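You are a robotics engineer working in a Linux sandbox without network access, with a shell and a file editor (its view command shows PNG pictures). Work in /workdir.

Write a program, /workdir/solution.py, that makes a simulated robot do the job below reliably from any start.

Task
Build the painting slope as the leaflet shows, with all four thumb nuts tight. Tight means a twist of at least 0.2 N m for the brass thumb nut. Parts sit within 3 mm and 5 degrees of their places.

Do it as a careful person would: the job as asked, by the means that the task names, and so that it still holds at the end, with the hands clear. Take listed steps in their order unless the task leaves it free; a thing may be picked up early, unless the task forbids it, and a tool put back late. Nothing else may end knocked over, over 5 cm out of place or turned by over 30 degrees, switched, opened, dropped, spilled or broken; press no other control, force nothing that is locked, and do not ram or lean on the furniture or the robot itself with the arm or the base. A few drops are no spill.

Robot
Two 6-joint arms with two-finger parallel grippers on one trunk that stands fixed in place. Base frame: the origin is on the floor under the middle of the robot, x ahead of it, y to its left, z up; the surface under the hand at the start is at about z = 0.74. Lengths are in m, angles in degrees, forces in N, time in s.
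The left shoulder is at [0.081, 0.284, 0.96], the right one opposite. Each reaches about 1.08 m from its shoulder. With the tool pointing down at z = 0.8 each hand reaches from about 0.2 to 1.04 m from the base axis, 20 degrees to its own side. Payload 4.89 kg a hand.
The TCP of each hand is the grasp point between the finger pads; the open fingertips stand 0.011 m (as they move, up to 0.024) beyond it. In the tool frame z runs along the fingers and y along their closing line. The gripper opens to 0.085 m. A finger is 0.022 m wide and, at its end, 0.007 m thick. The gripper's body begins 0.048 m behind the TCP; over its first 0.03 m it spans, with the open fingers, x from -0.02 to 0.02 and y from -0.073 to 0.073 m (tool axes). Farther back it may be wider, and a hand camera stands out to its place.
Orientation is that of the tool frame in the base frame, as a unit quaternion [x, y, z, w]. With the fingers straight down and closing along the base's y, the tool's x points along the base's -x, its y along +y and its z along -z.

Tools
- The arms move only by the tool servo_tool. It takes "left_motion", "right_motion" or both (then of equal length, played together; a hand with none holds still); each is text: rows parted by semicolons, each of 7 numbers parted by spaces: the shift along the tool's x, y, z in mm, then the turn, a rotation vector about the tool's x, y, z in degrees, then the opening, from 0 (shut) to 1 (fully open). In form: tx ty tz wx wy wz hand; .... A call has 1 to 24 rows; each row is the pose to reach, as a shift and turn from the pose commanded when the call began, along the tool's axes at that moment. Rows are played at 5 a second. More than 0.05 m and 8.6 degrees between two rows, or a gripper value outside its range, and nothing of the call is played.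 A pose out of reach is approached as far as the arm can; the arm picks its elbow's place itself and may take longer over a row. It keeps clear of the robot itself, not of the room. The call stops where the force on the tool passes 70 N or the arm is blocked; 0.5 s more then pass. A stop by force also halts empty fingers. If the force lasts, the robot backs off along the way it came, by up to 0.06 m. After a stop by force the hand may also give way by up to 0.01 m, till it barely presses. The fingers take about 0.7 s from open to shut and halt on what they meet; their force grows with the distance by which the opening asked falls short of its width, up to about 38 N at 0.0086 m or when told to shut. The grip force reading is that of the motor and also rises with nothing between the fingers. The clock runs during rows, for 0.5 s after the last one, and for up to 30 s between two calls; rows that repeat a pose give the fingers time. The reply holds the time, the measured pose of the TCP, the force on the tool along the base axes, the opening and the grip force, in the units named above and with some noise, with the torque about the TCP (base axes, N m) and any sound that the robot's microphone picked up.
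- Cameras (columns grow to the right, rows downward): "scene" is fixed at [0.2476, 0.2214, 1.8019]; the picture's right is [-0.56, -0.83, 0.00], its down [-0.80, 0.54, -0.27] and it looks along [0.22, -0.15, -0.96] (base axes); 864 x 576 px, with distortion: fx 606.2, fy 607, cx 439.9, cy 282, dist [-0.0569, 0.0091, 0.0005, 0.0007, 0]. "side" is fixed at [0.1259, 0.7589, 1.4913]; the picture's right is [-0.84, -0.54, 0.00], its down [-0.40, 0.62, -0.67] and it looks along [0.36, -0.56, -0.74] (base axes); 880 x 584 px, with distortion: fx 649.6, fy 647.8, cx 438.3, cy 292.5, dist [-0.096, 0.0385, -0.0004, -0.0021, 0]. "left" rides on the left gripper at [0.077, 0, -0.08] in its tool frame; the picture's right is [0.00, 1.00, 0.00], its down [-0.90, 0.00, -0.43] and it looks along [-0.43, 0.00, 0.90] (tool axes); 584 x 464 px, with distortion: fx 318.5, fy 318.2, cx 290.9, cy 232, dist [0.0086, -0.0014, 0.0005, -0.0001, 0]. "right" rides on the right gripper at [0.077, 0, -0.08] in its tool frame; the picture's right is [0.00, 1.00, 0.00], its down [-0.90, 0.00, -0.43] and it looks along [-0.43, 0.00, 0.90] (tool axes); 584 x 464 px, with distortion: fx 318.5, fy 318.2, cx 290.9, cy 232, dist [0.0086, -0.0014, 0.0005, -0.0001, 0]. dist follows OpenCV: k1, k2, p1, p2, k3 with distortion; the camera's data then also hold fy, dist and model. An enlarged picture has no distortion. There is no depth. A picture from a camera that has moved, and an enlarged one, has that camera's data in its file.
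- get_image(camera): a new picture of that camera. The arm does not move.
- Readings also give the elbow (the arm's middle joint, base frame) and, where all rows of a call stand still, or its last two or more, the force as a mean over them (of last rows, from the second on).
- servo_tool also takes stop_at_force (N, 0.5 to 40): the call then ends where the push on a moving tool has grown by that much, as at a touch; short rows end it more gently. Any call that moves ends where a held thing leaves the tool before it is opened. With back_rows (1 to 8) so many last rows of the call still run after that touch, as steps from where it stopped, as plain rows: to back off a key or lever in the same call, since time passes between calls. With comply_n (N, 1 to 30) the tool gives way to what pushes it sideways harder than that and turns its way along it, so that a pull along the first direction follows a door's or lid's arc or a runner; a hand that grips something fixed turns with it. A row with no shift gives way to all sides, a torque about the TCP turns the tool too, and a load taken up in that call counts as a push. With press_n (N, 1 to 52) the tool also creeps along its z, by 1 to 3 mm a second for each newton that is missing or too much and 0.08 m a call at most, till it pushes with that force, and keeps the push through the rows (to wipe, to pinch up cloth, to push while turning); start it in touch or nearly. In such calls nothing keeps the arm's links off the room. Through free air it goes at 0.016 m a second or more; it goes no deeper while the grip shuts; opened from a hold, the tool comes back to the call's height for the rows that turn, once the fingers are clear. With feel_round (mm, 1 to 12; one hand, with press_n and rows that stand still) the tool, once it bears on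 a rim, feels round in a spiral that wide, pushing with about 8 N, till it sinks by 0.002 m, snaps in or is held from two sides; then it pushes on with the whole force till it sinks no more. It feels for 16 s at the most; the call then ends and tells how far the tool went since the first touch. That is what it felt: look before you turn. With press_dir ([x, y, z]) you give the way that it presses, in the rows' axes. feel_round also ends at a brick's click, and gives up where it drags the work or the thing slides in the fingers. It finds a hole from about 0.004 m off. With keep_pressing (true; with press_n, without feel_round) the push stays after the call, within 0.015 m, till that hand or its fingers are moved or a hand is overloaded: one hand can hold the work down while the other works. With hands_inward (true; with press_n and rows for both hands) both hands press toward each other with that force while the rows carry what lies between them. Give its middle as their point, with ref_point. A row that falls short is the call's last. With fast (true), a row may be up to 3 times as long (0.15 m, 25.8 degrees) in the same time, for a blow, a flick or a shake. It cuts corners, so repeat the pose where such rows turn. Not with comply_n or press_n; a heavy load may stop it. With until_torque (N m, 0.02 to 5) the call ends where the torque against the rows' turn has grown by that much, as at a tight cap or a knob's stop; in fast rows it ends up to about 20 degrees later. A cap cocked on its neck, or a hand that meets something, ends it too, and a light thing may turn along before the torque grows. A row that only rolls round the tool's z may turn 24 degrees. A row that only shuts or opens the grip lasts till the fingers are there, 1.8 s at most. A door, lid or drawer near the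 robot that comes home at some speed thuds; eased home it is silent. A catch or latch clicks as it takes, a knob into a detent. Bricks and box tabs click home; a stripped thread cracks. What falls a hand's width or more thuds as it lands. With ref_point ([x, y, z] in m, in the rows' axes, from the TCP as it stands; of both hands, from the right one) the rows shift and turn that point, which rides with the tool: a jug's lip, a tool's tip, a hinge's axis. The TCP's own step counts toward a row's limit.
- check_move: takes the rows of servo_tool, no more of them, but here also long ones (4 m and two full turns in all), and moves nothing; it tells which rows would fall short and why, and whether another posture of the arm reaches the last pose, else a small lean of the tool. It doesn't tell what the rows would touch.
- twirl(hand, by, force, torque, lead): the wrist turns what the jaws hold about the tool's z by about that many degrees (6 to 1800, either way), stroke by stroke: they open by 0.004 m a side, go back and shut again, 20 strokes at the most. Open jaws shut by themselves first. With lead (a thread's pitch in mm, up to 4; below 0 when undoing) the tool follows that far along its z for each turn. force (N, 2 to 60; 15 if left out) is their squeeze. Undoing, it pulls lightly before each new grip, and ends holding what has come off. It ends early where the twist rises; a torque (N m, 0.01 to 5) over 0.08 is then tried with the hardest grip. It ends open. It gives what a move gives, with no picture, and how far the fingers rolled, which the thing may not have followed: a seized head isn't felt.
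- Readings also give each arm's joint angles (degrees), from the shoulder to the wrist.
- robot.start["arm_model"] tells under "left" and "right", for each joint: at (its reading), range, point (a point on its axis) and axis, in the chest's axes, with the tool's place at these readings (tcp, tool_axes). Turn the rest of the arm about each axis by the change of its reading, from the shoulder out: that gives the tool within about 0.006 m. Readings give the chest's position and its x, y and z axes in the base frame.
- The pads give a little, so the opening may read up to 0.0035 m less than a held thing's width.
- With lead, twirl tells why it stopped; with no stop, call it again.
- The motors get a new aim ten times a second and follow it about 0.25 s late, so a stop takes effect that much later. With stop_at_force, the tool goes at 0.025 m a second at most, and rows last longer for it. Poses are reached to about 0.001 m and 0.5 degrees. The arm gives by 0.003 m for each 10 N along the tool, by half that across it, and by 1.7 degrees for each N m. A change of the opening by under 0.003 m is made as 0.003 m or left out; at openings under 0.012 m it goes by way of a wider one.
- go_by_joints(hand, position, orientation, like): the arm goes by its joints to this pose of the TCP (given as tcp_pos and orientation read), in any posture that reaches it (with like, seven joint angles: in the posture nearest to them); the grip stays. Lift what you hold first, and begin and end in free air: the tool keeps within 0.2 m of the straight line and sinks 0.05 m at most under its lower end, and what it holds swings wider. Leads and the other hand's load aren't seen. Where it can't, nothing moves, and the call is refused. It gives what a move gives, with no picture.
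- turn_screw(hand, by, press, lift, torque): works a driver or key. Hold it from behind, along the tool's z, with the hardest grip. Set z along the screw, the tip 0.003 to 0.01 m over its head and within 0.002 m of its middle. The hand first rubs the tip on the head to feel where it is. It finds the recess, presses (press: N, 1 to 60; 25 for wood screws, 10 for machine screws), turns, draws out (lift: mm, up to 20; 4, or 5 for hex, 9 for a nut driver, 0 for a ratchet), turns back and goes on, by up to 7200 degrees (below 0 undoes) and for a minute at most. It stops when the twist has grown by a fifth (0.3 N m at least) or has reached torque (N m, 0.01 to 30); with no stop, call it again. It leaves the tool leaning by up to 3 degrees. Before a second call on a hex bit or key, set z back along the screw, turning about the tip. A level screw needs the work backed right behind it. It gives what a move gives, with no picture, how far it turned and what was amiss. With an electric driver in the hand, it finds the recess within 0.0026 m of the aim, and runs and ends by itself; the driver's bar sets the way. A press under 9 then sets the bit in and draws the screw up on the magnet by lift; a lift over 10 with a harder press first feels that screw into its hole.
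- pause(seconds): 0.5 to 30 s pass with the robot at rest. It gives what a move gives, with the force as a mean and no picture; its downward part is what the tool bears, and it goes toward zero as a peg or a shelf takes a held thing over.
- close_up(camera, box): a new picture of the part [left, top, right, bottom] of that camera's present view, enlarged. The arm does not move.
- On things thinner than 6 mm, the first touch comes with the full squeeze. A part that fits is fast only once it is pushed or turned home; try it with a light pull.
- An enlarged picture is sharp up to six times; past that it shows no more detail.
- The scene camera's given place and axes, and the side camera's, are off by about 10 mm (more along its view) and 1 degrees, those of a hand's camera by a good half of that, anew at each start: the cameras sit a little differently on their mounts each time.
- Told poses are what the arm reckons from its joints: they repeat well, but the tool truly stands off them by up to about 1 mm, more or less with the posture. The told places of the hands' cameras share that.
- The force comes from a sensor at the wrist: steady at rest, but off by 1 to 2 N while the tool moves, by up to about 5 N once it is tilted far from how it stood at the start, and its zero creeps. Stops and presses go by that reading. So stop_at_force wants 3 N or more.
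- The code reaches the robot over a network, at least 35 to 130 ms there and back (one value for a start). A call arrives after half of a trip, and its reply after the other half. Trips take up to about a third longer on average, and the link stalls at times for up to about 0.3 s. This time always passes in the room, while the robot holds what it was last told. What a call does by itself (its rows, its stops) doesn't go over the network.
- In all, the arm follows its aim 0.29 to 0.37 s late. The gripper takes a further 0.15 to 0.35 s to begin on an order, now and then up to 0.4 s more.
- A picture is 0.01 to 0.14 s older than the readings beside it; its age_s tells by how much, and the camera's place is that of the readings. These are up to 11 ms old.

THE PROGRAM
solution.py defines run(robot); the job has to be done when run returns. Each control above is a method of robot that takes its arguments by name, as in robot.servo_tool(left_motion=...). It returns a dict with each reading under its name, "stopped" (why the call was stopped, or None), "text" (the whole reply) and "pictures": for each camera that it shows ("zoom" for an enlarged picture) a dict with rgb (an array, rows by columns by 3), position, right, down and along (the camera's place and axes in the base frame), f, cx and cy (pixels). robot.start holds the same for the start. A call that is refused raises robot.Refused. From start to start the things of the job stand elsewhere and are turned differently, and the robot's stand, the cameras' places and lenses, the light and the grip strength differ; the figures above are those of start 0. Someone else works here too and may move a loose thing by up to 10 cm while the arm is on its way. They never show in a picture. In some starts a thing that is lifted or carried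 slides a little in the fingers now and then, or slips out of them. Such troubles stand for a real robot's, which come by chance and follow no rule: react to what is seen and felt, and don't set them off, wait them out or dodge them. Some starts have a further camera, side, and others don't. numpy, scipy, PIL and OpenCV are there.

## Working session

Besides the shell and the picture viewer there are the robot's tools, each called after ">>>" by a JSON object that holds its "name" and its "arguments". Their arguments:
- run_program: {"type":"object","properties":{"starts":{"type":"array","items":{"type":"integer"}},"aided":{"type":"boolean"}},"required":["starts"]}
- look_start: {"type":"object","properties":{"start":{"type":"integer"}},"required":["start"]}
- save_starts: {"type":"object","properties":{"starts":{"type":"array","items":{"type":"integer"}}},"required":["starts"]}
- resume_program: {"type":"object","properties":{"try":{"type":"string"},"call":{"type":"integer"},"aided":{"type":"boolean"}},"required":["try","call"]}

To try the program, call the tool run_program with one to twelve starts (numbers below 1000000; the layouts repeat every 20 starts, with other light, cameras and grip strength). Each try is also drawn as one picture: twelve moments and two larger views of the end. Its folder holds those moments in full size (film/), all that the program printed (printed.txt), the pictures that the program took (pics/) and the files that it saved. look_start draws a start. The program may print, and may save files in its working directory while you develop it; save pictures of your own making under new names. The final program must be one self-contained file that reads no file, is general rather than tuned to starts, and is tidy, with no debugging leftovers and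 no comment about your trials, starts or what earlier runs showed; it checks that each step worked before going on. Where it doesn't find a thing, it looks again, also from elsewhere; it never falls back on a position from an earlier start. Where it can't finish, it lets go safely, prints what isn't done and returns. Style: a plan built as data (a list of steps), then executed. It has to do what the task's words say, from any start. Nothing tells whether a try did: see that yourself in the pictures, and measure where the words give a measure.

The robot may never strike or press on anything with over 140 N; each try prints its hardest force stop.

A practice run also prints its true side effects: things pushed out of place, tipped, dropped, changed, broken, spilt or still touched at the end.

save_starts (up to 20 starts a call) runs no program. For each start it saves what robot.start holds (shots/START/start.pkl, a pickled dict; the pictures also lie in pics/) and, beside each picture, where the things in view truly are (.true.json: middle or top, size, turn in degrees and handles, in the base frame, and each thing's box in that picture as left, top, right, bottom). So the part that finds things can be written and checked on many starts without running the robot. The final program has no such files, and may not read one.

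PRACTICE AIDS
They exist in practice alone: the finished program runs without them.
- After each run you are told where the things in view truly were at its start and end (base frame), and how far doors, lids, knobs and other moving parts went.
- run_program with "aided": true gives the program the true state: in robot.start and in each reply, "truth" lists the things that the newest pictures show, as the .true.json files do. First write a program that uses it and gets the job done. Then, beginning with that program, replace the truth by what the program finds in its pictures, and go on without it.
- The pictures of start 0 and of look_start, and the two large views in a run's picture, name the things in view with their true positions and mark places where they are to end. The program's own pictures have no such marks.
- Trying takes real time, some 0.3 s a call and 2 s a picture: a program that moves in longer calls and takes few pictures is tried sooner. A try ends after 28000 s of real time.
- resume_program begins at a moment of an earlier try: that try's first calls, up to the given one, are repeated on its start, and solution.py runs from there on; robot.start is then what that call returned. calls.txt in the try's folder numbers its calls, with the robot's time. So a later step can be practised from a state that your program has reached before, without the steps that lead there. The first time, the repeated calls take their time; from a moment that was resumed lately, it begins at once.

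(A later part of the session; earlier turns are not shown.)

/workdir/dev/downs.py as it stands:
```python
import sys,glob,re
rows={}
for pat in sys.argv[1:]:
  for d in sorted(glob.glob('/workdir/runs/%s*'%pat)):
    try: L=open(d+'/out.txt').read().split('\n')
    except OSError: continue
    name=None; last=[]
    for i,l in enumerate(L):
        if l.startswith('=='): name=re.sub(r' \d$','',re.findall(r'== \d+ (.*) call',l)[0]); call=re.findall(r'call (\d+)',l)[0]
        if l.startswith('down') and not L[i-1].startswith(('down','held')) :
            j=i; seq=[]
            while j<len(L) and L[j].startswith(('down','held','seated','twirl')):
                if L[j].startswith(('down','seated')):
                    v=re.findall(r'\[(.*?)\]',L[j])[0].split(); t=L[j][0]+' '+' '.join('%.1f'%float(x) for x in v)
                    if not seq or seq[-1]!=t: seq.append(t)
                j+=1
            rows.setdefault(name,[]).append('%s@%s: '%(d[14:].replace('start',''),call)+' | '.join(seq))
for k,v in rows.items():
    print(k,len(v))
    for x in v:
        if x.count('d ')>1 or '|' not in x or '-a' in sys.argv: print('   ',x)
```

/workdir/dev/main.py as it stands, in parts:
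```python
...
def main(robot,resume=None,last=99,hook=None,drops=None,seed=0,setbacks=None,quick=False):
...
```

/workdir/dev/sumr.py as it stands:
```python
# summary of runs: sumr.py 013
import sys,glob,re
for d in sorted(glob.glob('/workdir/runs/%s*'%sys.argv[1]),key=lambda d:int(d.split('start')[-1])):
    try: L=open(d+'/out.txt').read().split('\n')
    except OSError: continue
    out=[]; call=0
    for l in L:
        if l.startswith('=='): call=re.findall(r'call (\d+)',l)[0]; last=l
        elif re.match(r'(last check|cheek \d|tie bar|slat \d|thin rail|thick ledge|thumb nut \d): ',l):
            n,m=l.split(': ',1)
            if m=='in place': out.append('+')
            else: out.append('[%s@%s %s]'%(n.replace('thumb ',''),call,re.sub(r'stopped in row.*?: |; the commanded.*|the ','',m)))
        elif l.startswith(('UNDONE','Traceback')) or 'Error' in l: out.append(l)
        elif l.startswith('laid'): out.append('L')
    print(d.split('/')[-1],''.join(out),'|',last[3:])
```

>>> {"name": "run_program", "arguments": {"starts": [15,103,104,105,106,108,109,110], "aided": true}}

```text
start 15: the program ran to its end; ended at 1924 s after 596 calls; force stops 0; side effects: none; picture: runs/021_start15/film.png
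truly, at the start (base frame, m): slope base middle [0.621, 0.057, 0.758], turned -90.0 degrees; sloping cheek middle [0.607, -0.118, 0.793], turned -90.0 degrees; sloping cheek middle [0.607, -0.173, 0.793], turned -90.0 degrees; notched tie bar middle [0.372, -0.331, 0.745], turned 95.0 degrees; beech slat middle [0.595, 0.22, 0.753], turned 0.0 degrees; beech slat middle [0.594, 0.269, 0.753], turned 0.0 degrees; beech slat middle [0.594, 0.318, 0.753], turned 0.0 degrees; beech slat middle [0.594, 0.367, 0.753], turned 0.0 degrees; beech slat middle [0.594, 0.416, 0.753], turned 0.0 degrees; thick ledge middle [0.471, 0.056, 0.761], turned -90.0 degrees; thin rail middle [0.418, 0.056, 0.755], turned -90.0 degrees; brass thumb nut middle [0.458, -0.279, 0.756], turned 90.0 degrees; brass thumb nut middle [0.522, -0.253, 0.756], turned 136.0 degrees; brass thumb nut middle [0.588, -0.278, 0.756], turned 90.0 degrees; brass thumb nut middle [0.63, -0.212, 0.756], turned -163.0 degrees; grey drawing board middle [0.566, 0.062, 0.748], turned -90.0 degrees
truly, at the end (base frame, m): slope base middle [0.621, 0.057, 0.758], turned -90.0 degrees; sloping cheek middle [0.62, 0.147, 0.8], turned -90.0 degrees; sloping cheek middle [0.621, -0.033, 0.8], turned -90.0 degrees; notched tie bar middle [0.634, 0.057, 0.789], turned -90.0 degrees; beech slat middle [0.566, 0.057, 0.791], turned -90.0 degrees; beech slat middle [0.593, 0.057, 0.798], turned -90.0 degrees; beech slat middle [0.619, 0.057, 0.805], turned -90.0 degrees; beech slat middle [0.645, 0.057, 0.812], turned -90.0 degrees; beech slat middle [0.671, 0.057, 0.819], turned -90.0 degrees; thick ledge middle [0.538, 0.057, 0.795], turned -90.0 degrees; thin rail middle [0.703, 0.057, 0.825], turned -90.0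 degrees; brass thumb nut middle [0.539, -0.033, 0.814], turned 119.0 degrees; brass thumb nut middle [0.538, 0.146, 0.814], turned 160.0 degrees; brass thumb nut middle [0.703, -0.033, 0.838], turned 133.0 degrees; brass thumb nut middle [0.702, 0.147, 0.838], turned -144.0 degrees; clear pane middle [0.555, -0.595, 0.777], turned -90.0 degrees

start 103: the program ran to its end; ended at 1871 s after 591 calls; force stops 0; side effects: none; picture: runs/021_start103/film.png
truly, at the start (base frame, m): slope base middle [0.604, 0.018, 0.758], turned 9.0 degrees; sloping cheek middle [0.55, -0.17, 0.793], turned -90.0 degrees; sloping cheek middle [0.55, -0.225, 0.793], turned -90.0 degrees; notched tie bar middle [0.55, -0.275, 0.761], turned 0.0 degrees; beech slat middle [0.54, 0.168, 0.753], turned 0.0 degrees; beech slat middle [0.54, 0.217, 0.753], turned 0.0 degrees; beech slat middle [0.54, 0.266, 0.753], turned 0.0 degrees; beech slat middle [0.54, 0.315, 0.753], turned 0.0 degrees; beech slat middle [0.542, 0.426, 0.744], turned -11.0 degrees; thick ledge middle [0.415, 0.005, 0.761], turned -90.0 degrees; thin rail middle [0.362, 0.005, 0.755], turned -90.0 degrees; brass thumb nut middle [0.4, -0.33, 0.756], turned 90.0 degrees; brass thumb nut middle [0.681, -0.347, 0.756], turned 20.0 degrees; brass thumb nut middle [0.533, -0.358, 0.756], turned 125.0 degrees; brass thumb nut middle [0.63, -0.315, 0.756], turned 65.0 degrees; grey drawing board middle [0.51, 0.01, 0.748], turned -90.0 degrees
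truly, at the end (base frame, m): slope base middle [0.604, 0.019, 0.758], turned 9.0 degrees; sloping cheek middle [0.515, 0.005, 0.8], turned -171.0 degrees; sloping cheek middle [0.693, 0.032, 0.8], turned -171.0 degrees; notched tie bar middle [0.606, 0.005, 0.789], turned 9.0 degrees; beech slat middle [0.596, 0.072, 0.791], turned 9.0 degrees; beech slat middle [0.6, 0.046, 0.798], turned 9.0 degrees; beech slat middle [0.608, -0.006, 0.812], turned 9.0 degrees; beech slat middle [0.611, -0.032, 0.819], turned 9.0 degrees; beech slat middle [0.604, 0.02, 0.805], turned 9.0 degrees; thick ledge middle [0.592, 0.1, 0.795], turned 9.0 degrees; thin rail middle [0.616, -0.062, 0.825], turned -171.0 degrees; brass thumb nut middle [0.503, 0.086, 0.814], turned 108.0 degrees; brass thumb nut middle [0.705, -0.049, 0.838], turned 38.0 degrees; brass thumb nut middle [0.681, 0.113, 0.814], turned 175.0 degrees; brass thumb nut middle [0.527, -0.076, 0.838], turned 85.0 degrees; clear pane middle [0.505, -0.645, 0.777], turned -90.0 degrees

start 104: the program ran to its end; ended at 1948 s after 635 calls; force stops 0; side effects: none; picture: runs/021_start104/film.png
truly, at the start (base frame, m): slope base middle [0.615, -0.045, 0.758], turned -90.0 degrees; sloping cheek middle [0.6, -0.22, 0.793], turned -90.0 degrees; sloping cheek middle [0.6, -0.275, 0.793], turned -90.0 degrees; notched tie bar middle [0.6, -0.325, 0.761], turned 0.0 degrees; beech slat middle [0.59, 0.118, 0.753], turned 0.0 degrees; beech slat middle [0.59, 0.167, 0.753], turned 0.0 degrees; beech slat middle [0.59, 0.216, 0.753], turned 0.0 degrees; beech slat middle [0.59, 0.265, 0.753], turned 0.0 degrees; beech slat middle [0.59, 0.314, 0.753], turned 0.0 degrees; thick ledge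 middle [0.465, -0.045, 0.761], turned -90.0 degrees; thin rail middle [0.399, -0.198, 0.755], turned -99.0 degrees; brass thumb nut middle [0.45, -0.38, 0.756], turned 90.0 degrees; brass thumb nut middle [0.459, -0.261, 0.756], turned 3.0 degrees; brass thumb nut middle [0.569, -0.396, 0.756], turned -93.0 degrees; brass thumb nut middle [0.692, -0.384, 0.756], turned 82.0 degrees; leaflet middle [0.908, 0.015, 0.873], turned -91.0 degrees
truly, at the end (base frame, m): slope base middle [0.615, -0.045, 0.758], turned -90.0 degrees; sloping cheek middle [0.614, -0.135, 0.8], turned -90.0 degrees; sloping cheek middle [0.615, 0.045, 0.8], turned -90.0 degrees; notched tie bar middle [0.628, -0.045, 0.789], turned 90.0 degrees; beech slat middle [0.613, -0.045, 0.805], turned -90.0 degrees; beech slat middle [0.56, -0.045, 0.791], turned -90.0 degrees; beech slat middle [0.639, -0.045, 0.812], turned -90.0 degrees; beech slat middle [0.587, -0.045, 0.798], turned -90.0 degrees; beech slat middle [0.665, -0.045, 0.819], turned -90.0 degrees; thick ledge middle [0.533, -0.045, 0.795], turned 90.0 degrees; thin rail middle [0.696, -0.045, 0.825], turned -90.0 degrees; brass thumb nut middle [0.532, -0.135, 0.814], turned 109.0 degrees; brass thumb nut middle [0.533, 0.045, 0.814], turned 33.0 degrees; brass thumb nut middle [0.696, -0.135, 0.838], turned -66.0 degrees; brass thumb nut middle [0.697, 0.044, 0.838], turned 106.0 degrees; clear pane middle [0.555, -0.695, 0.777], turned -90.0 degrees

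start 105: the program ran to its end; ended at 1654 s after 484 calls; force stops 0; side effects: none; picture: runs/021_start105/film.png
truly, at the start (base frame, m): slope base middle [0.665, 0.105, 0.758], turned -90.0 degrees; sloping cheek middle [0.65, -0.07, 0.793], turned -90.0 degrees; sloping cheek middle [0.65, -0.125, 0.793], turned -90.0 degrees; notched tie bar middle [0.777, -0.274, 0.761], turned 91.0 degrees; beech slat middle [0.64, 0.268, 0.753], turned 0.0 degrees; beech slat middle [0.64, 0.317, 0.753], turned 0.0 degrees; beech slat middle [0.64, 0.366, 0.753], turned 0.0 degrees; beech slat middle [0.64, 0.415, 0.753], turned 0.0 degrees; beech slat middle [0.716, 0.493, 0.753], turned 13.0 degrees; thick ledge middle [0.515, 0.105, 0.761], turned -90.0 degrees; thin rail middle [0.462, 0.105, 0.755], turned -90.0 degrees; brass thumb nut middle [0.5, -0.23, 0.756], turned 90.0 degrees; brass thumb nut middle [0.453, -0.113, 0.756], turned -177.0 degrees; brass thumb nut middle [0.601, -0.256, 0.756], turned 178.0 degrees; brass thumb nut middle [0.52, -0.132, 0.756], turned 159.0 degrees; grey drawing board middle [0.61, 0.11, 0.748], turned -90.0 degrees
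truly, at the end (base frame, m): slope base middle [0.662, 0.099, 0.758], turned -91.0 degrees; sloping cheek middle [0.663, 0.189, 0.8], turned -91.0 degrees; sloping cheek middle [0.661, 0.009, 0.8], turned -91.0 degrees; notched tie bar middle [0.675, 0.099, 0.789], turned 89.0 degrees; beech slat middle [0.634, 0.099, 0.798], turned -91.0 degrees; beech slat middle [0.66, 0.099, 0.805], turned -91.0 degrees; beech slat middle [0.686, 0.098, 0.812], turned -91.0 degrees; beech slat middle [0.712, 0.098, 0.819], turned -91.0 degrees; beech slat middle [0.607, 0.1, 0.791], turned -91.0 degrees; thick ledge middle [0.58, 0.1, 0.795], turned -90.0 degrees; thin rail middle [0.743, 0.098, 0.825], turned -91.0 degrees; brass thumb nut middle [0.579, 0.01, 0.814], turned 108.0 degrees; brass thumb nut middle [0.581, 0.19, 0.814], turned -155.0 degrees; brass thumb nut middle [0.745, 0.188, 0.838], turned -159.0 degrees; brass thumb nut middle [0.743, 0.008, 0.838], turned -180.0 degrees; clear pane middle [0.605, -0.545, 0.777], turned -90.0 degrees

start 106: the program ran to its end; ended at 2182 s after 703 calls; force stops 0; side effects: none; picture: runs/021_start106/film.png
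truly, at the start (base frame, m): slope base middle [0.571, -0.002, 0.758], turned -175.0 degrees; sloping cheek middle [0.548, -0.172, 0.793], turned -88.0 degrees; sloping cheek middle [0.549, -0.227, 0.793], turned -88.0 degrees; notched tie bar middle [0.551, -0.277, 0.761], turned 2.0 degrees; beech slat middle [0.528, 0.165, 0.753], turned 2.0 degrees; beech slat middle [0.526, 0.214, 0.753], turned 2.0 degrees; beech slat middle [0.473, 0.255, 0.753], turned 177.0 degrees; beech slat middle [0.524, 0.312, 0.753], turned 2.0 degrees; beech slat middle [0.522, 0.361, 0.753], turned 2.0 degrees; thick ledge middle [0.408, -0.001, 0.761], turned -88.0 degrees; thin rail middle [0.355, -0.003, 0.755], turned -88.0 degrees; brass thumb nut middle [0.402, -0.337, 0.756], turned 92.0 degrees; brass thumb nut middle [0.68, -0.365, 0.756], turned -52.0 degrees; brass thumb nut middle [0.511, -0.331, 0.756], turned 12.0 degrees; brass thumb nut middle [0.38, -0.255, 0.756], turned -125.0 degrees; leaflet middle [0.839, -0.114, 0.873], turned -83.0 degrees
truly, at the end (base frame, m): slope base middle [0.57, -0.002, 0.758], turned -175.0 degrees; sloping cheek middle [0.481, -0.009, 0.8], turned -176.0 degrees; sloping cheek middle [0.66, 0.006, 0.8], turned -176.0 degrees; notched tie bar middle [0.571, -0.015, 0.789], turned 5.0 degrees; beech slat middle [0.566, 0.053, 0.791], turned 5.0 degrees; beech slat middle [0.568, 0.027, 0.798], turned 5.0 degrees; beech slat middle [0.574, -0.052, 0.819], turned -175.0 degrees; beech slat middle [0.57, 0.0, 0.805], turned 5.0 degrees; beech slat middle [0.572, -0.026, 0.812], turned 5.0 degrees; thick ledge middle [0.564, 0.08, 0.795], turned 5.0 degrees; thin rail middle [0.576, -0.083, 0.825], turned -175.0 degrees; brass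 thumb nut middle [0.474, 0.073, 0.814], turned 123.0 degrees; brass thumb nut middle [0.666, -0.076, 0.838], turned -73.0 degrees; brass thumb nut middle [0.487, -0.09, 0.838], turned 42.0 degrees; brass thumb nut middle [0.654, 0.088, 0.814], turned -101.0 degrees; clear pane middle [0.505, -0.645, 0.777], turned -90.0 degrees

start 108: the program ran to its end; ended at 1931 s after 597 calls; force stops 0; side effects: none; picture: runs/021_start108/film.png
truly, at the start (base frame, m): slope base middle [0.615, 0.105, 0.758], turned -90.0 degrees; sloping cheek middle [0.6, -0.07, 0.793], turned -90.0 degrees; sloping cheek middle [0.6, -0.125, 0.793], turned -90.0 degrees; notched tie bar middle [0.6, -0.175, 0.761], turned 0.0 degrees; beech slat middle [0.59, 0.268, 0.753], turned 0.0 degrees; beech slat middle [0.59, 0.317, 0.753], turned 0.0 degrees; beech slat middle [0.59, 0.366, 0.753], turned 0.0 degrees; beech slat middle [0.59, 0.415, 0.753], turned 0.0 degrees; beech slat middle [0.59, 0.464, 0.753], turned 0.0 degrees; thick ledge middle [0.465, 0.105, 0.761], turned -90.0 degrees; thin rail middle [0.41, -0.124, 0.755], turned -89.0 degrees; brass thumb nut middle [0.45, -0.23, 0.756], turned 90.0 degrees; brass thumb nut middle [0.46, -0.122, 0.756], turned 107.0 degrees; brass thumb nut middle [0.588, -0.24, 0.756], turned -15.0 degrees; brass thumb nut middle [0.718, -0.22, 0.756], turned 60.0 degrees; grey drawing board middle [0.56, 0.11, 0.748], turned -90.0 degrees
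truly, at the end (base frame, m): slope base middle [0.615, 0.104, 0.758], turned -90.0 degrees; sloping cheek middle [0.616, 0.194, 0.8], turned -90.0 degrees; sloping cheek middle [0.614, 0.015, 0.8], turned -90.0 degrees; notched tie bar middle [0.629, 0.104, 0.789], turned 90.0 degrees; beech slat middle [0.587, 0.105, 0.798], turned -90.0 degrees; beech slat middle [0.613, 0.104, 0.805], turned -90.0 degrees; beech slat middle [0.64, 0.104, 0.812], turned -90.0 degrees; beech slat middle [0.561, 0.105, 0.791], turned -90.0 degrees; beech slat middle [0.666, 0.104, 0.819], turned -90.0 degrees; thick ledge middle [0.533, 0.105, 0.795], turned -90.0 degrees; thin rail middle [0.697, 0.104, 0.825], turned -90.0 degrees; brass thumb nut middle [0.532, 0.015, 0.814], turned 106.0 degrees; brass thumb nut middle [0.534, 0.195, 0.814], turned 123.0 degrees; brass thumb nut middle [0.696, 0.014, 0.838], turned 12.0 degrees; brass thumb nut middle [0.698, 0.194, 0.838], turned 79.0 degrees; blue painting shirt middle [0.595, 0.65, 0.77], its own corners (two of the hem, then the upper outer ends) [[0.672, 0.629, 0.742], [0.606, 0.679, 0.744], [0.607, 0.736, 0.741], [0.65, 0.561, 0.741]], the middle of its top edge [0.496, 0.675, 0.749], 18% lying open

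start 109: the program ran to its end; ended at 1720 s after 517 calls; force stops 0; side effects: none; picture: runs/021_start109/film.png
truly, at the start (base frame, m): slope base middle [0.565, 0.105, 0.758], turned -90.0 degrees; sloping cheek middle [0.55, -0.07, 0.793], turned -90.0 degrees; sloping cheek middle [0.55, -0.125, 0.793], turned -90.0 degrees; notched tie bar middle [0.695, -0.177, 0.752], turned -91.0 degrees; beech slat middle [0.54, 0.268, 0.753], turned 0.0 degrees; beech slat middle [0.54, 0.317, 0.753], turned 0.0 degrees; beech slat middle [0.54, 0.366, 0.753], turned 0.0 degrees; beech slat middle [0.628, 0.514, 0.744], turned 4.0 degrees; beech slat middle [0.54, 0.464, 0.753], turned 0.0 degrees; thick ledge middle [0.415, 0.105, 0.761], turned -90.0 degrees; thin rail middle [0.342, 0.18, 0.755], turned 88.0 degrees; brass thumb nut middle [0.4, -0.23, 0.756], turned 90.0 degrees; brass thumb nut middle [0.458, -0.164, 0.756], turned 90.0 degrees; brass thumb nut middle [0.528, -0.267, 0.756], turned -141.0 degrees; brass thumb nut middle [0.339, -0.201, 0.756], turned 128.0 degrees; leaflet middle [0.819, 0.194, 0.873], turned -87.0 degrees
truly, at the end (base frame, m): slope base middle [0.565, 0.11, 0.758], turned -91.0 degrees; sloping cheek middle [0.566, 0.2, 0.8], turned -91.0 degrees; sloping cheek middle [0.564, 0.02, 0.8], turned -91.0 degrees; notched tie bar middle [0.578, 0.109, 0.789], turned -91.0 degrees; beech slat middle [0.563, 0.11, 0.805], turned -91.0 degrees; beech slat middle [0.589, 0.109, 0.812], turned -91.0 degrees; beech slat middle [0.615, 0.109, 0.819], turned -91.0 degrees; beech slat middle [0.51, 0.111, 0.791], turned -91.0 degrees; beech slat middle [0.537, 0.11, 0.798], turned -91.0 degrees;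 thick ledge middle [0.482, 0.11, 0.795], turned -91.0 degrees; thin rail middle [0.646, 0.108, 0.825], turned -91.0 degrees; brass thumb nut middle [0.482, 0.021, 0.814], turned 117.0 degrees; brass thumb nut middle [0.484, 0.201, 0.814], turned 107.0 degrees; brass thumb nut middle [0.646, 0.019, 0.838], turned -118.0 degrees; brass thumb nut middle [0.648, 0.198, 0.838], turned 146.0 degrees; blue painting shirt middle [0.545, 0.65, 0.77], its own corners (two of the hem, then the upper outer ends) [[0.622, 0.629, 0.742], [0.556, 0.679, 0.744], [0.557, 0.736, 0.741], [0.6, 0.561, 0.741]], the middle of its top edge [0.446, 0.675, 0.749], 18% lying open

start 110: the program ran to its end; ended at 1693 s after 540 calls; force stops 0; side effects: none; picture: runs/021_start110/film.png
truly, at the start (base frame, m): slope base middle [0.72, 0.084, 0.758], turned 93.0 degrees; sloping cheek middle [0.7, -0.07, 0.793], turned -90.0 degrees; sloping cheek middle [0.7, -0.125, 0.793], turned -90.0 degrees; notched tie bar middle [0.7, -0.175, 0.761], turned 0.0 degrees; beech slat middle [0.564, 0.255, 0.753], turned 1.0 degrees; beech slat middle [0.69, 0.317, 0.753], turned 0.0 degrees; beech slat middle [0.69, 0.366, 0.753], turned 0.0 degrees; beech slat middle [0.69, 0.415, 0.753], turned 0.0 degrees; beech slat middle [0.743, 0.479, 0.753], turned 164.0 degrees; thick ledge middle [0.565, 0.105, 0.761], turned -90.0 degrees; thin rail middle [0.512, 0.105, 0.755], turned -90.0 degrees; brass thumb nut middle [0.55, -0.23, 0.756], turned 90.0 degrees; brass thumb nut middle [0.569, -0.136, 0.756], turned -133.0 degrees; brass thumb nut middle [0.652, -0.255, 0.756], turned -122.0 degrees; brass thumb nut middle [0.509, -0.087, 0.756], turned -69.0 degrees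; clear pane middle [0.655, -0.545, 0.777], turned -90.0 degrees
truly, at the end (base frame, m): slope base middle [0.718, 0.081, 0.758], turned 93.0 degrees; sloping cheek middle [0.714, 0.171, 0.8], turned -87.0 degrees; sloping cheek middle [0.723, -0.008, 0.8], turned -87.0 degrees; notched tie bar middle [0.731, 0.082, 0.789], turned 93.0 degrees; beech slat middle [0.664, 0.078, 0.791], turned -87.0 degrees; beech slat middle [0.716, 0.081, 0.805], turned -87.0 degrees; beech slat middle [0.769, 0.084, 0.819], turned -87.0 degrees; beech slat middle [0.743, 0.082, 0.812], turned -87.0 degrees; beech slat middle [0.69, 0.08, 0.798], turned 93.0 degrees; thick ledge middle [0.637, 0.077, 0.795], turned -87.0 degrees; thin rail middle [0.8, 0.085, 0.825], turned -88.0 degrees; brass thumb nut middle [0.641, -0.012, 0.814], turned 121.0 degrees; brass thumb nut middle [0.804, -0.005, 0.838], turned -108.0 degrees; brass thumb nut middle [0.795, 0.175, 0.838], turned -92.0 degrees; brass thumb nut middle [0.632, 0.167, 0.814], turned -42.0 degrees; clear pane middle [0.655, -0.545, 0.777], turned -90.0 degrees
```

```bash
cd /workdir; python dev/sumr.py 021; python dev/downs.py 021; for d in runs/021*; do echo $d $(grep -o "g2[56]\.[0-9]/[0-9]*N" $d/calls.log | sed 's/.*\///' | sort | uniq -c | sort -rn | head -1) $(grep twirl $d/calls.log | sed -E "s/.*'torque': ([0-9.]+).*N (STOP [a-z]+ [a-z]+)?.*fingers rolled: ([0-9]+).*/\1:\3\2/; s/STOP the twist/! /" | tr '\n' ' '); done; grep -h "^seated" -B1 runs/021*/out.txt | grep -A1 twirl | grep seated | awk '{print}' | sed 's/.*\[//' | awk '{printf "%s ",$3}'
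```

```text
021_start15 ++++++++[thin rail@273 left arm was stopped: held thing left tool]++++[nut 3@439 right arm was stopped: held thing left tool]++UNDONE [] | 13 thumb nut 4 call 555 lost real 1972 cpu 137
021_start103 +++++++[slat 5@232 left arm was stopped: held thing left tool]++++[nut 2@400 right arm was stopped: held thing left tool]+++UNDONE [] | 13 thumb nut 4 call 550 lost real 1917 cpu 125
021_start104 ++++[slat 2@157 left arm was stopped: held thing left tool]+[slat 3@235 left arm was stopped: held thing left tool]++++[thick ledge@386 thick ledge did not come up]+++++UNDONE [] | 13 thumb nut 4 call 594 lost real 1964 cpu 132
021_start105 ++++++++++++++UNDONE [] | 13 thumb nut 4 call 444 lost real 1779 cpu 84
021_start106 +[cheek 2@80 cheek did not come up]++++++[slat 5@281 left arm was stopped: held thing left tool][slat 5@332 slat is no longer where it was seen]++++++[nut 4@565 right arm was stopped: held thing left tool]L+UNDONE [] | 13 thumb nut 4 call 663 lost real 2105 cpu 167
021_start108 +++[slat 1@132 slat did not come up][slat 1@184 left arm was stopped: held thing left tool]+++++++++++UNDONE [] | 13 thumb nut 4 call 557 lost real 1961 cpu 122
021_start109 ++L++++++++++++UNDONE [] | 13 thumb nut 4 call 475 lost real 1864 cpu 85
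021_start110 ++++++++++++++UNDONE [] | 13 thumb nut 4 call 500 lost real 1882 cpu 84
cheek 16
    021_103@55: d -0.1 -0.1 -1.0 0.1 -0.2 -0.0 | d -0.4 0.1 -0.4 0.1 0.7 -0.1 | s -0.0 0.0 0.0 0.2 0.0 0.0
    021_103@80: d 0.0 -0.5 -0.5 0.3 -0.2 0.1 | d -0.2 -0.1 -0.5 0.3 -0.2 0.0 | s -0.1 -0.1 0.2 0.1 0.1 -0.0
    021_104@54: d -0.4 -0.2 -0.3 -0.0 0.2 -0.0 | d -0.4 -0.3 -0.0 0.1 0.6 -0.0 | s 0.0 -0.1 0.2 0.1 -0.1 0.0
    021_104@80: d -0.3 -0.1 -0.2 -0.3 0.1 0.0 | d -0.5 -0.1 -0.3 -0.3 0.5 0.0 | s -0.4 -0.1 0.6 -0.1 0.0 -0.0
    021_105@54: d 0.3 0.3 10.3 0.2 -0.1 -0.1 | d -3.3 -4.8 0.6 0.4 -0.2 -0.2 | s 0.1 0.0 0.4 0.3 -0.1 -0.1
    021_105@80: d 0.4 -0.4 -0.1 -0.1 -0.3 -0.1 | d 0.0 -0.4 -0.1 -0.3 0.1 -0.1 | s -0.1 -0.1 -0.1 0.2 -0.4 0.0
    021_106@55: d -0.1 0.0 0.1 -0.2 0.1 -0.1 | d 0.2 0.2 0.2 -0.1 -0.1 -0.1 | s 0.3 0.3 0.2 0.2 -0.1 0.0
    021_106@133: d 0.2 0.3 9.4 0.3 -0.1 -0.0 | d 0.6 0.4 -0.4 -0.1 -0.3 0.0 | s -0.1 0.3 -0.0 0.1 -0.2 0.0
    021_108@54: d -0.3 -0.2 10.3 -0.2 0.1 -0.0 | d -0.1 -0.9 1.1 0.5 0.0 -0.4 | s 0.3 0.3 0.1 0.2 -0.3 0.0
    021_108@80: d 0.2 -0.1 -0.2 0.1 -0.1 -0.1 | d 0.1 -0.1 -0.5 -0.1 -0.1 -0.1 | s -0.3 -0.2 -0.1 0.1 -0.2 -0.1
    021_109@54: d -0.4 -0.1 10.6 0.2 -0.1 0.1 | d -0.1 4.6 1.1 0.5 -0.2 -0.6 | s 0.2 0.3 -0.1 0.2 -0.6 0.0
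    021_109@80: d 0.4 0.1 -0.8 0.1 -0.2 0.0 | d 0.6 -0.0 -0.4 -0.2 -0.1 -0.0 | s -0.1 0.1 -0.1 0.2 -0.2 -0.0
    021_110@55: d 0.1 0.0 9.2 0.1 -0.3 -0.1 | d -1.2 -1.9 0.2 0.4 -0.1 -0.5 | s -0.1 0.5 0.2 0.2 -0.2 0.0
    021_110@81: d 0.2 0.1 -0.4 -0.3 -0.3 -0.1 | d 0.2 -0.1 -0.7 -0.2 0.0 0.0 | s -0.3 -0.2 -0.1 0.3 -0.1 -0.1
    021_15@54: d 0.3 0.1 -0.1 0.1 -0.2 0.1 | d 0.1 0.0 -0.1 0.1 -0.2 0.1 | s -0.1 0.2 0.2 0.2 -0.4 0.2
    021_15@79: d 0.1 -0.2 -0.2 -0.3 -0.1 0.1 | d 0.4 -0.4 -0.1 -0.4 -0.0 0.1 | s -0.1 0.0 0.1 0.2 -0.2 0.1
thumb nut 32
    021_105@316: d 0.7 -0.1 12.0 0.1 0.0 0.0 | d 0.6 1.3 3.4 0.2 0.0 0.0 | s -0.3 0.4 1.1 0.2 0.0 0.0
runs/021_start103 23 28N 0.27:1050 0.27:1050 0.27:106! 0.27:1060 0.27:1060 0.27:161! 0.27:1070 0.27:1070 0.27:39! 0.27:1070 0.27:1070 0.27:39!
runs/021_start104 16 27N 0.27:1080 0.27:1080 0.27:1! 0.27:1060 0.27:1060 0.27:182! 0.27:1080 0.27:1080 0.27:28! 0.27:1070 0.27:1070 0.27:36!
runs/021_start105 19 27N 0.27:1070 0.27:1070 0.27:28! 0.27:1110 0.27:1055! 0.27:1070 0.27:1070 0.27:43! 0.27:1100 0.27:1045!
runs/021_start106 21 38N 0.27:1060 0.27:1060 0.27:38! 0.27:1070 0.27:1070 0.27:38! 0.27:1080 0.27:1080 0.27:7! 0.27:1130 0.27:1052!
runs/021_start108 19 41N 0.27:1060 0.27:1070 0.27:37! 0.27:1110 0.27:1052! 0.27:1070 0.27:1070 0.27:27! 0.27:1100 0.27:1042!
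runs/021_start109 16 32N 0.27:1060 0.27:1060 0.27:38! 0.27:1110 0.27:1053! 0.27:1070 0.27:1070 0.27:38! 0.27:1060 0.27:1060 0.27:120!
runs/021_start110 17 25N 0.27:1070 0.27:1070 0.27:194! 0.27:1110 0.27:1080! 0.27:1080 0.27:1080 0.27:8! 0.27:1110 0.27:1053!
runs/021_start15 21 36N 0.27:1070 0.27:1070 0.27:49! 0.27:1060 0.27:1060 0.27:58! 0.27:1070 0.27:1080 0.27:18! 0.27:1060 0.27:1060 0.27:81!
0.18 0.34 0.44 0.58 1.07 0.77 0.28 0.57 1.06 0.13 0.31 0.15 0.14 -0.02 0.43 -0.21 0.95 0.4 0.12 0.4 1.32 0.27 0.19 0.22 0.83 1. 0.46 0.02 1.18 0.86 0.24 0.02 
```

```bash
cd /workdir && cp -r src /tmp/src_v4 && cat > solution.py <<'E'
import sys; sys.path[:0]=['/workdir/dev','/workdir/src']
from main import main
def run(robot): main(robot,setbacks=6,drops=lambda k:0.45,seed=5)
E
```

```text
(no output)
```

>>> {"name": "run_program", "arguments": {"starts": [100,111,112,114,116,117,119,101], "aided": true}}

```text
start 100: the program ran to its end; ended at 2597 s after 901 calls; force stops 0; side effects: none; picture: runs/022_start100/film.png
truly, at the start (base frame, m): slope base middle [0.565, 0.105, 0.758], turned -90.0 degrees; sloping cheek middle [0.55, -0.07, 0.793], turned -90.0 degrees; sloping cheek middle [0.55, -0.125, 0.793], turned -90.0 degrees; notched tie bar middle [0.55, -0.175, 0.761], turned 0.0 degrees; beech slat middle [0.54, 0.268, 0.753], turned 0.0 degrees; beech slat middle [0.54, 0.317, 0.753], turned 0.0 degrees; beech slat middle [0.54, 0.366, 0.753], turned 0.0 degrees; beech slat middle [0.54, 0.415, 0.753], turned 0.0 degrees; beech slat middle [0.461, 0.486, 0.753], turned 171.0 degrees; thick ledge middle [0.415, 0.105, 0.761], turned -90.0 degrees; thin rail middle [0.322, 0.246, 0.751], turned -92.0 degrees; brass thumb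 nut middle [0.4, -0.23, 0.756], turned 90.0 degrees; brass thumb nut middle [0.348, -0.138, 0.756], turned -74.0 degrees; brass thumb nut middle [0.53, -0.23, 0.756], turned 90.0 degrees; brass thumb nut middle [0.661, -0.214, 0.756], turned -143.0 degrees; grey drawing board middle [0.51, 0.11, 0.748], turned -90.0 degrees
truly, at the end (base frame, m): slope base middle [0.565, 0.105, 0.758], turned -90.0 degrees; sloping cheek middle [0.565, 0.195, 0.8], turned -90.0 degrees; sloping cheek middle [0.565, 0.015, 0.8], turned -90.0 degrees; notched tie bar middle [0.579, 0.105, 0.789], turned -90.0 degrees; beech slat middle [0.563, 0.105, 0.805], turned 90.0 degrees; beech slat middle [0.511, 0.105, 0.791], turned -90.0 degrees; beech slat middle [0.537, 0.105, 0.798], turned 90.0 degrees; beech slat middle [0.59, 0.105, 0.812], turned -90.0 degrees; beech slat middle [0.616, 0.105, 0.819], turned 90.0 degrees; thick ledge middle [0.483, 0.105, 0.795], turned -90.0 degrees; thin rail middle [0.647, 0.105, 0.825], turned 90.0 degrees; brass thumb nut middle [0.483, 0.195, 0.814], turned 90.0 degrees; brass thumb nut middle [0.483, 0.015, 0.814], turned -59.0 degrees; brass thumb nut middle [0.647, 0.015, 0.838], turned 113.0 degrees; brass thumb nut middle [0.647, 0.195, 0.838], turned -127.0 degrees; blue painting shirt middle [0.545, 0.65, 0.77], its own corners (two of the hem, then the upper outer ends) [[0.622, 0.629, 0.742], [0.556, 0.679, 0.744], [0.557, 0.736, 0.741], [0.6, 0.561, 0.741]], the middle of its top edge [0.446, 0.675, 0.749], 18% lying open

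start 111: the program ran to its end; ended at 2701 s after 947 calls; force stops 0; side effects: none; picture: runs/022_start111/film.png
truly, at the start (base frame, m): slope base middle [0.715, 0.105, 0.758], turned -90.0 degrees; sloping cheek middle [0.7, -0.07, 0.793], turned -90.0 degrees; sloping cheek middle [0.7, -0.125, 0.793], turned -90.0 degrees; notched tie bar middle [0.743, -0.176, 0.761], turned 0.0 degrees; beech slat middle [0.724, 0.267, 0.753], turned -6.0 degrees; beech slat middle [0.607, 0.314, 0.753], turned 179.0 degrees; beech slat middle [0.803, 0.365, 0.753], turned -3.0 degrees; beech slat middle [0.69, 0.415, 0.753], turned 0.0 degrees; beech slat middle [0.756, 0.493, 0.753], turned -173.0 degrees; thick ledge middle [0.565, 0.105, 0.761], turned -90.0 degrees; thin rail middle [0.512, 0.105, 0.755], turned -90.0 degrees; brass thumb nut middle [0.55, -0.23, 0.756], turned 90.0 degrees; brass thumb nut middle [0.795, -0.28, 0.749], turned -60.0 degrees; brass thumb nut middle [0.682, -0.219, 0.756], turned -172.0 degrees; brass thumb nut middle [0.51, -0.042, 0.756], turned -20.0 degrees; grey drawing board middle [0.66, 0.11, 0.748], turned -90.0 degrees
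truly, at the end (base frame, m): slope base middle [0.715, 0.105, 0.758], turned -90.0 degrees; sloping cheek middle [0.715, 0.195, 0.8], turned -90.0 degrees; sloping cheek middle [0.715, 0.015, 0.8], turned -90.0 degrees; notched tie bar middle [0.728, 0.105, 0.789], turned 90.0 degrees; beech slat middle [0.687, 0.105, 0.798], turned -90.0 degrees; beech slat middle [0.739, 0.105, 0.812], turned 90.0 degrees; beech slat middle [0.66, 0.105, 0.791], turned -90.0 degrees; beech slat middle [0.766, 0.105, 0.819], turned -90.0 degrees; beech slat middle [0.713, 0.105, 0.805], turned 90.0 degrees; thick ledge middle [0.632, 0.105, 0.795], turned 90.0 degrees; thin rail middle [0.797, 0.104, 0.825], turned -90.0 degrees; brass thumb nut middle [0.633, 0.195, 0.814], turned 158.0 degrees; brass thumb nut middle [0.797, 0.194, 0.838], turned -39.0 degrees; brass thumb nut middle [0.797, 0.015, 0.838], turned -146.0 degrees; brass thumb nut middle [0.633, 0.015, 0.814], turned 2.0 degrees; clear pane middle [0.655, -0.545, 0.777], turned -90.0 degrees

start 112: the program ran to its end; ended at 2266 s after 759 calls; force stops 0; side effects: none; picture: runs/022_start112/film.png
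truly, at the start (base frame, m): slope base middle [0.649, 0.025, 0.757], turned -5.0 degrees; sloping cheek middle [0.599, -0.175, 0.793], turned -89.0 degrees; sloping cheek middle [0.6, -0.23, 0.793], turned -89.0 degrees; notched tie bar middle [0.601, -0.28, 0.761], turned 1.0 degrees; beech slat middle [0.586, 0.162, 0.753], turned 1.0 degrees; beech slat middle [0.586, 0.211, 0.753], turned 1.0 degrees; beech slat middle [0.585, 0.26, 0.753], turned 1.0 degrees; beech slat middle [0.585, 0.309, 0.753], turned 1.0 degrees; beech slat middle [0.584, 0.358, 0.753], turned 1.0 degrees; thick ledge middle [0.463, -0.002, 0.761], turned -89.0 degrees; thin rail middle [0.41, -0.002, 0.755], turned -89.0 degrees; brass thumb nut middle [0.451, -0.337, 0.756], turned 91.0 degrees; brass thumb nut middle [0.656, -0.336, 0.756], turned 95.0 degrees; brass thumb nut middle [0.581, -0.336, 0.756], turned 91.0 degrees; brass thumb nut middle [0.389, -0.302, 0.756], turned -13.0 degrees; grey drawing board middle [0.558, 0.004, 0.748], turned -89.0 degrees
truly, at the end (base frame, m): slope base middle [0.65, 0.026, 0.757], turned -5.0 degrees; sloping cheek middle [0.74, 0.018, 0.798], turned -5.0 degrees; sloping cheek middle [0.561, 0.035, 0.8], turned -6.0 degrees; notched tie bar middle [0.652, 0.039, 0.788], turned -5.0 degrees; beech slat middle [0.646, -0.028, 0.79], turned -6.0 degrees; beech slat middle [0.651, 0.024, 0.804], turned -6.0 degrees; beech slat middle [0.654, 0.051, 0.811], turned -6.0 degrees; beech slat middle [0.649, -0.002, 0.797], turned -6.0 degrees; beech slat middle [0.656, 0.077, 0.818], turned -6.0 degrees; thick ledge middle [0.643, -0.055, 0.794], turned 175.0 degrees; thin rail middle [0.659, 0.107, 0.824], turned -5.0 degrees; brass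 thumb nut middle [0.553, -0.047, 0.814], turned 111.0 degrees; brass thumb nut middle [0.57, 0.116, 0.838], turned 71.0 degrees; brass thumb nut middle [0.748, 0.099, 0.836], turned 131.0 degrees; brass thumb nut middle [0.733, -0.064, 0.812], turned 5.0 degrees; clear pane middle [0.555, -0.645, 0.777], turned -90.0 degrees

start 114: the program ran to its end; ended at 2019 s after 950 calls; force stops 0; side effects: none; picture: runs/022_start114/film.png
truly, at the start (base frame, m): slope base middle [0.66, 0.1, 0.758], turned -90.0 degrees; sloping cheek middle [0.646, -0.075, 0.793], turned -90.0 degrees; sloping cheek middle [0.646, -0.13, 0.793], turned -90.0 degrees; notched tie bar middle [0.647, -0.18, 0.761], turned 0.0 degrees; beech slat middle [0.634, 0.263, 0.753], turned 0.0 degrees; beech slat middle [0.633, 0.312, 0.753], turned 0.0 degrees; beech slat middle [0.633, 0.361, 0.753], turned 0.0 degrees; beech slat middle [0.633, 0.41, 0.753], turned 0.0 degrees; beech slat middle [0.633, 0.459, 0.753], turned 0.0 degrees; thick ledge middle [0.51, 0.099, 0.761], turned -90.0 degrees; thin rail middle [0.457, 0.098, 0.755], turned -90.0 degrees; brass thumb nut middle [0.497, -0.236, 0.756], turned 90.0 degrees; brass thumb nut middle [0.484, -0.107, 0.756], turned 80.0 degrees; brass thumb nut middle [0.615, -0.23, 0.756], turned -114.0 degrees; brass thumb nut middle [0.692, -0.253, 0.756], turned 148.0 degrees; grey drawing board middle [0.605, 0.104, 0.748], turned -90.0 degrees
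truly, at the end (base frame, m): slope base middle [0.66, 0.1, 0.758], turned -90.0 degrees; sloping cheek middle [0.659, 0.19, 0.8], turned -90.0 degrees; sloping cheek middle [0.661, 0.01, 0.8], turned -90.0 degrees; notched tie bar middle [0.673, 0.1, 0.789], turned 90.0 degrees; beech slat middle [0.711, 0.1, 0.819], turned 90.0 degrees; beech slat middle [0.632, 0.1, 0.798], turned -90.0 degrees; beech slat middle [0.727, 0.129, 0.812], turned -96.0 degrees; beech slat middle [0.659, 0.1, 0.805], turned -90.0 degrees; beech slat middle [0.685, 0.1, 0.812], turned -90.0 degrees; thick ledge middle [0.51, 0.099, 0.761], turned -90.0 degrees; thin rail middle [0.457, 0.099, 0.755], turned -90.0 degrees; brass thumb nut middle [0.497, -0.236, 0.756], turned 90.0 degrees; brass thumb nut middle [0.484, -0.107, 0.756], turned 80.0 degrees; brass thumb nut middle [0.615, -0.23, 0.756], turned -114.0 degrees; brass thumb nut middle [0.692, -0.253, 0.756], turned 148.0 degrees; clear pane middle [0.605, -0.545, 0.777], turned -90.0 degrees

start 116: the program ran to its end; ended at 4108 s after 1543 calls; force stops 0; side effects: none; picture: runs/022_start116/film.png
truly, at the start (base frame, m): slope base middle [0.749, 0.138, 0.757], turned -82.0 degrees; sloping cheek middle [0.65, -0.02, 0.793], turned -90.0 degrees; sloping cheek middle [0.65, -0.075, 0.793], turned -90.0 degrees; notched tie bar middle [0.591, -0.105, 0.761], turned -178.0 degrees; beech slat middle [0.64, 0.318, 0.753], turned 0.0 degrees; beech slat middle [0.64, 0.367, 0.753], turned 0.0 degrees; beech slat middle [0.64, 0.416, 0.753], turned 0.0 degrees; beech slat middle [0.64, 0.465, 0.753], turned 0.0 degrees; beech slat middle [0.66, 0.545, 0.752], turned -167.0 degrees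; thick ledge middle [0.515, 0.155, 0.761], turned -90.0 degrees; thin rail middle [0.462, 0.155, 0.755], turned -90.0 degrees; brass thumb nut middle [0.5, -0.18, 0.756], turned 90.0 degrees; brass thumb nut middle [0.683, -0.197, 0.756], turned -119.0 degrees; brass thumb nut middle [0.62, -0.161, 0.756], turned 99.0 degrees; brass thumb nut middle [0.784, -0.203, 0.756], turned 132.0 degrees; grey drawing board middle [0.61, 0.16, 0.748], turned -90.0 degrees
truly, at the end (base frame, m): slope base middle [0.751, 0.137, 0.757], turned -82.0 degrees; sloping cheek middle [0.74, 0.227, 0.799], turned -82.0 degrees; sloping cheek middle [0.764, 0.048, 0.799], turned -82.0 degrees; notched tie bar middle [0.766, 0.139, 0.787], turned 98.0 degrees; beech slat middle [0.724, 0.134, 0.798], turned -82.0 degrees; beech slat middle [0.751, 0.137, 0.804], turned -82.0 degrees; beech slat middle [0.803, 0.144, 0.817], turned -82.0 degrees; beech slat middle [0.777, 0.141, 0.811], turned -82.0 degrees; beech slat middle [0.698, 0.13, 0.791], turned 98.0 degrees; thick ledge middle [0.671, 0.127, 0.795], turned -82.0 degrees; thin rail middle [0.835, 0.148, 0.822], turned -82.0 degrees; brass thumb nut middle [0.846, 0.059, 0.835], turned -133.0 degrees; brass thumb nut middle [0.659, 0.216, 0.814], turned -110.0 degrees; brass thumb nut middle [0.683, 0.038, 0.814], turned 116.0 degrees; brass thumb nut middle [0.822, 0.237, 0.836], turned 79.0 degrees; blue painting shirt middle [0.645, 0.7, 0.77], its own corners (two of the hem, then the upper outer ends) [[0.722, 0.679, 0.742], [0.656, 0.729, 0.744], [0.657, 0.786, 0.741], [0.7, 0.611, 0.741]], the middle of its top edge [0.546, 0.725, 0.749], 18% lying open

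start 117: the program ran to its end; ended at 1531 s after 710 calls; force stops 0; side effects: sl rail is still touched; picture: runs/022_start117/film.png
truly, at the start (base frame, m): slope base middle [0.731, 0.036, 0.757], turned 1.0 degrees; sloping cheek middle [0.647, -0.115, 0.793], turned -88.0 degrees; sloping cheek middle [0.648, -0.17, 0.793], turned -88.0 degrees; notched tie bar middle [0.65, -0.22, 0.761], turned 2.0 degrees; beech slat middle [0.627, 0.222, 0.753], turned 2.0 degrees; beech slat middle [0.545, 0.275, 0.753], turned 1.0 degrees; beech slat middle [0.624, 0.32, 0.753], turned 2.0 degrees; beech slat middle [0.639, 0.366, 0.753], turned 6.0 degrees; beech slat middle [0.577, 0.418, 0.753], turned 0.0 degrees; thick ledge middle [0.507, 0.056, 0.761], turned -88.0 degrees; thin rail middle [0.454, 0.054, 0.755], turned -88.0 degrees; brass thumb nut middle [0.501, -0.279, 0.756], turned 92.0 degrees; brass thumb nut middle [0.439, -0.186, 0.756], turned 101.0 degrees; brass thumb nut middle [0.631, -0.276, 0.756], turned 92.0 degrees; brass thumb nut middle [0.48, -0.16, 0.756], turned -81.0 degrees; grey drawing board middle [0.602, 0.064, 0.748], turned -88.0 degrees
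truly, at the end (base frame, m): slope base middle [0.729, 0.036, 0.757], turned 1.0 degrees; sloping cheek middle [0.64, 0.036, 0.8], turned -179.0 degrees; sloping cheek middle [0.82, 0.038, 0.798], turned -179.0 degrees; notched tie bar middle [0.73, 0.024, 0.788], turned -179.0 degrees; beech slat middle [0.73, 0.091, 0.79], turned 1.0 degrees; beech slat middle [0.732, -0.014, 0.818], turned 1.0 degrees; beech slat middle [0.731, 0.038, 0.804], turned 1.0 degrees; beech slat middle [0.73, 0.065, 0.797], turned 1.0 degrees; beech slat middle [0.731, 0.012, 0.811], turned 1.0 degrees; thick ledge middle [0.506, 0.056, 0.761], turned -88.0 degrees; thin rail middle [0.156, 0.053, 0.137], turned -176.0 degrees; brass thumb nut middle [0.501, -0.279, 0.756], turned 92.0 degrees; brass thumb nut middle [0.438, -0.186, 0.756], turned 101.0 degrees; brass thumb nut middle [0.631, -0.276, 0.756], turned 92.0 degrees; brass thumb nut middle [0.479, -0.16, 0.756], turned -81.0 degrees; clear pane middle [0.605, -0.595, 0.777], turned -90.0 degrees

start 119: the program ran to its end; ended at 2662 s after 941 calls; force stops 0; side effects: none; picture: runs/022_start119/film.png
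truly, at the start (base frame, m): slope base middle [0.721, 0.098, 0.758], turned 77.0 degrees; sloping cheek middle [0.658, -0.063, 0.793], turned -90.0 degrees; sloping cheek middle [0.658, -0.118, 0.793], turned -90.0 degrees; notched tie bar middle [0.659, -0.168, 0.761], turned 0.0 degrees; beech slat middle [0.645, 0.275, 0.753], turned 0.0 degrees; beech slat middle [0.645, 0.324, 0.753], turned 0.0 degrees; beech slat middle [0.644, 0.373, 0.753], turned 0.0 degrees; beech slat middle [0.644, 0.422, 0.753], turned 0.0 degrees; beech slat middle [0.643, 0.471, 0.753], turned 0.0 degrees; thick ledge middle [0.521, 0.111, 0.761], turned -90.0 degrees; thin rail middle [0.463, 0.188, 0.755], turned -79.0 degrees; brass thumb nut middle [0.509, -0.224, 0.756], turned 90.0 degrees; brass thumb nut middle [0.69, -0.224, 0.756], turned -4.0 degrees; brass thumb nut middle [0.621, -0.261, 0.756], turned -143.0 degrees; brass thumb nut middle [0.775, -0.21, 0.756], turned 127.0 degrees; grey drawing board middle [0.616, 0.117, 0.748], turned -90.0 degrees
truly, at the end (base frame, m): slope base middle [0.721, 0.098, 0.758], turned 77.0 degrees; sloping cheek middle [0.701, 0.01, 0.8], turned -103.0 degrees; sloping cheek middle [0.74, 0.186, 0.8], turned -103.0 degrees; notched tie bar middle [0.734, 0.095, 0.789], turned 77.0 degrees; beech slat middle [0.668, 0.11, 0.791], turned 77.0 degrees; beech slat middle [0.719, 0.098, 0.805], turned 77.0 degrees; beech slat middle [0.744, 0.093, 0.812], turned 77.0 degrees; beech slat middle [0.77, 0.087, 0.819], turned 77.0 degrees; beech slat middle [0.693, 0.104, 0.798], turned 77.0 degrees; thick ledge middle [0.64, 0.116, 0.795], turned 78.0 degrees; thin rail middle [0.8, 0.08, 0.825], turned 77.0 degrees; brass thumb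 nut middle [0.621, 0.028, 0.814], turned 118.0 degrees; brass thumb nut middle [0.781, -0.008, 0.838], turned 18.0 degrees; brass thumb nut middle [0.66, 0.204, 0.814], turned -120.0 degrees; brass thumb nut middle [0.82, 0.168, 0.838], turned 81.0 degrees; clear pane middle [0.605, -0.545, 0.777], turned -90.0 degrees

start 101: the program ran to its end; ended at 2749 s after 1033 calls; force stops 0; side effects: none; picture: runs/022_start101/film.png
truly, at the start (base frame, m): slope base middle [0.706, 0.096, 0.758], turned 18.0 degrees; sloping cheek middle [0.664, -0.065, 0.793], turned -89.0 degrees; sloping cheek middle [0.665, -0.12, 0.793], turned -89.0 degrees; notched tie bar middle [0.666, -0.17, 0.761], turned 1.0 degrees; beech slat middle [0.649, 0.272, 0.753], turned 1.0 degrees; beech slat middle [0.648, 0.321, 0.753], turned 1.0 degrees; beech slat middle [0.475, 0.314, 0.753], turned -83.0 degrees; beech slat middle [0.646, 0.419, 0.753], turned 1.0 degrees; beech slat middle [0.59, 0.502, 0.749], turned 1.0 degrees; thick ledge middle [0.526, 0.107, 0.761], turned -89.0 degrees; thin rail middle [0.473, 0.03, 0.755], turned -87.0 degrees; brass thumb nut middle [0.517, -0.228, 0.756], turned 91.0 degrees; brass thumb nut middle [0.446, -0.258, 0.752], turned -112.0 degrees; brass thumb nut middle [0.618, -0.231, 0.756], turned 105.0 degrees; brass thumb nut middle [0.737, -0.251, 0.756], turned 45.0 degrees; grey drawing board middle [0.621, 0.114, 0.748], turned -89.0 degrees
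truly, at the end (base frame, m): slope base middle [0.705, 0.097, 0.758], turned 18.0 degrees; sloping cheek middle [0.79, 0.126, 0.8], turned -162.0 degrees; sloping cheek middle [0.62, 0.069, 0.8], turned -162.0 degrees; notched tie bar middle [0.709, 0.085, 0.789], turned 18.0 degrees; beech slat middle [0.713, 0.074, 0.812], turned 18.0 degrees; beech slat middle [0.705, 0.099, 0.805], turned 18.0 degrees; beech slat middle [0.696, 0.124, 0.798], turned 18.0 degrees; beech slat middle [0.721, 0.049, 0.819], turned 18.0 degrees; beech slat middle [0.688, 0.149, 0.791], turned 18.0 degrees; thick ledge middle [0.679, 0.175, 0.795], turned 18.0 degrees; thin rail middle [0.73, 0.02, 0.825], turned 18.0 degrees; brass thumb nut middle [0.594, 0.147, 0.814], turned 138.0 degrees; brass thumb nut middle [0.445, -0.258, 0.751], turned -115.0 degrees; brass thumb nut middle [0.765, 0.204, 0.814], turned -91.0 degrees; brass thumb nut middle [0.645, -0.009, 0.841], turned 75.0 degrees; grey drawing board middle [0.621, 0.114, 0.748], turned -89.0 degrees
```

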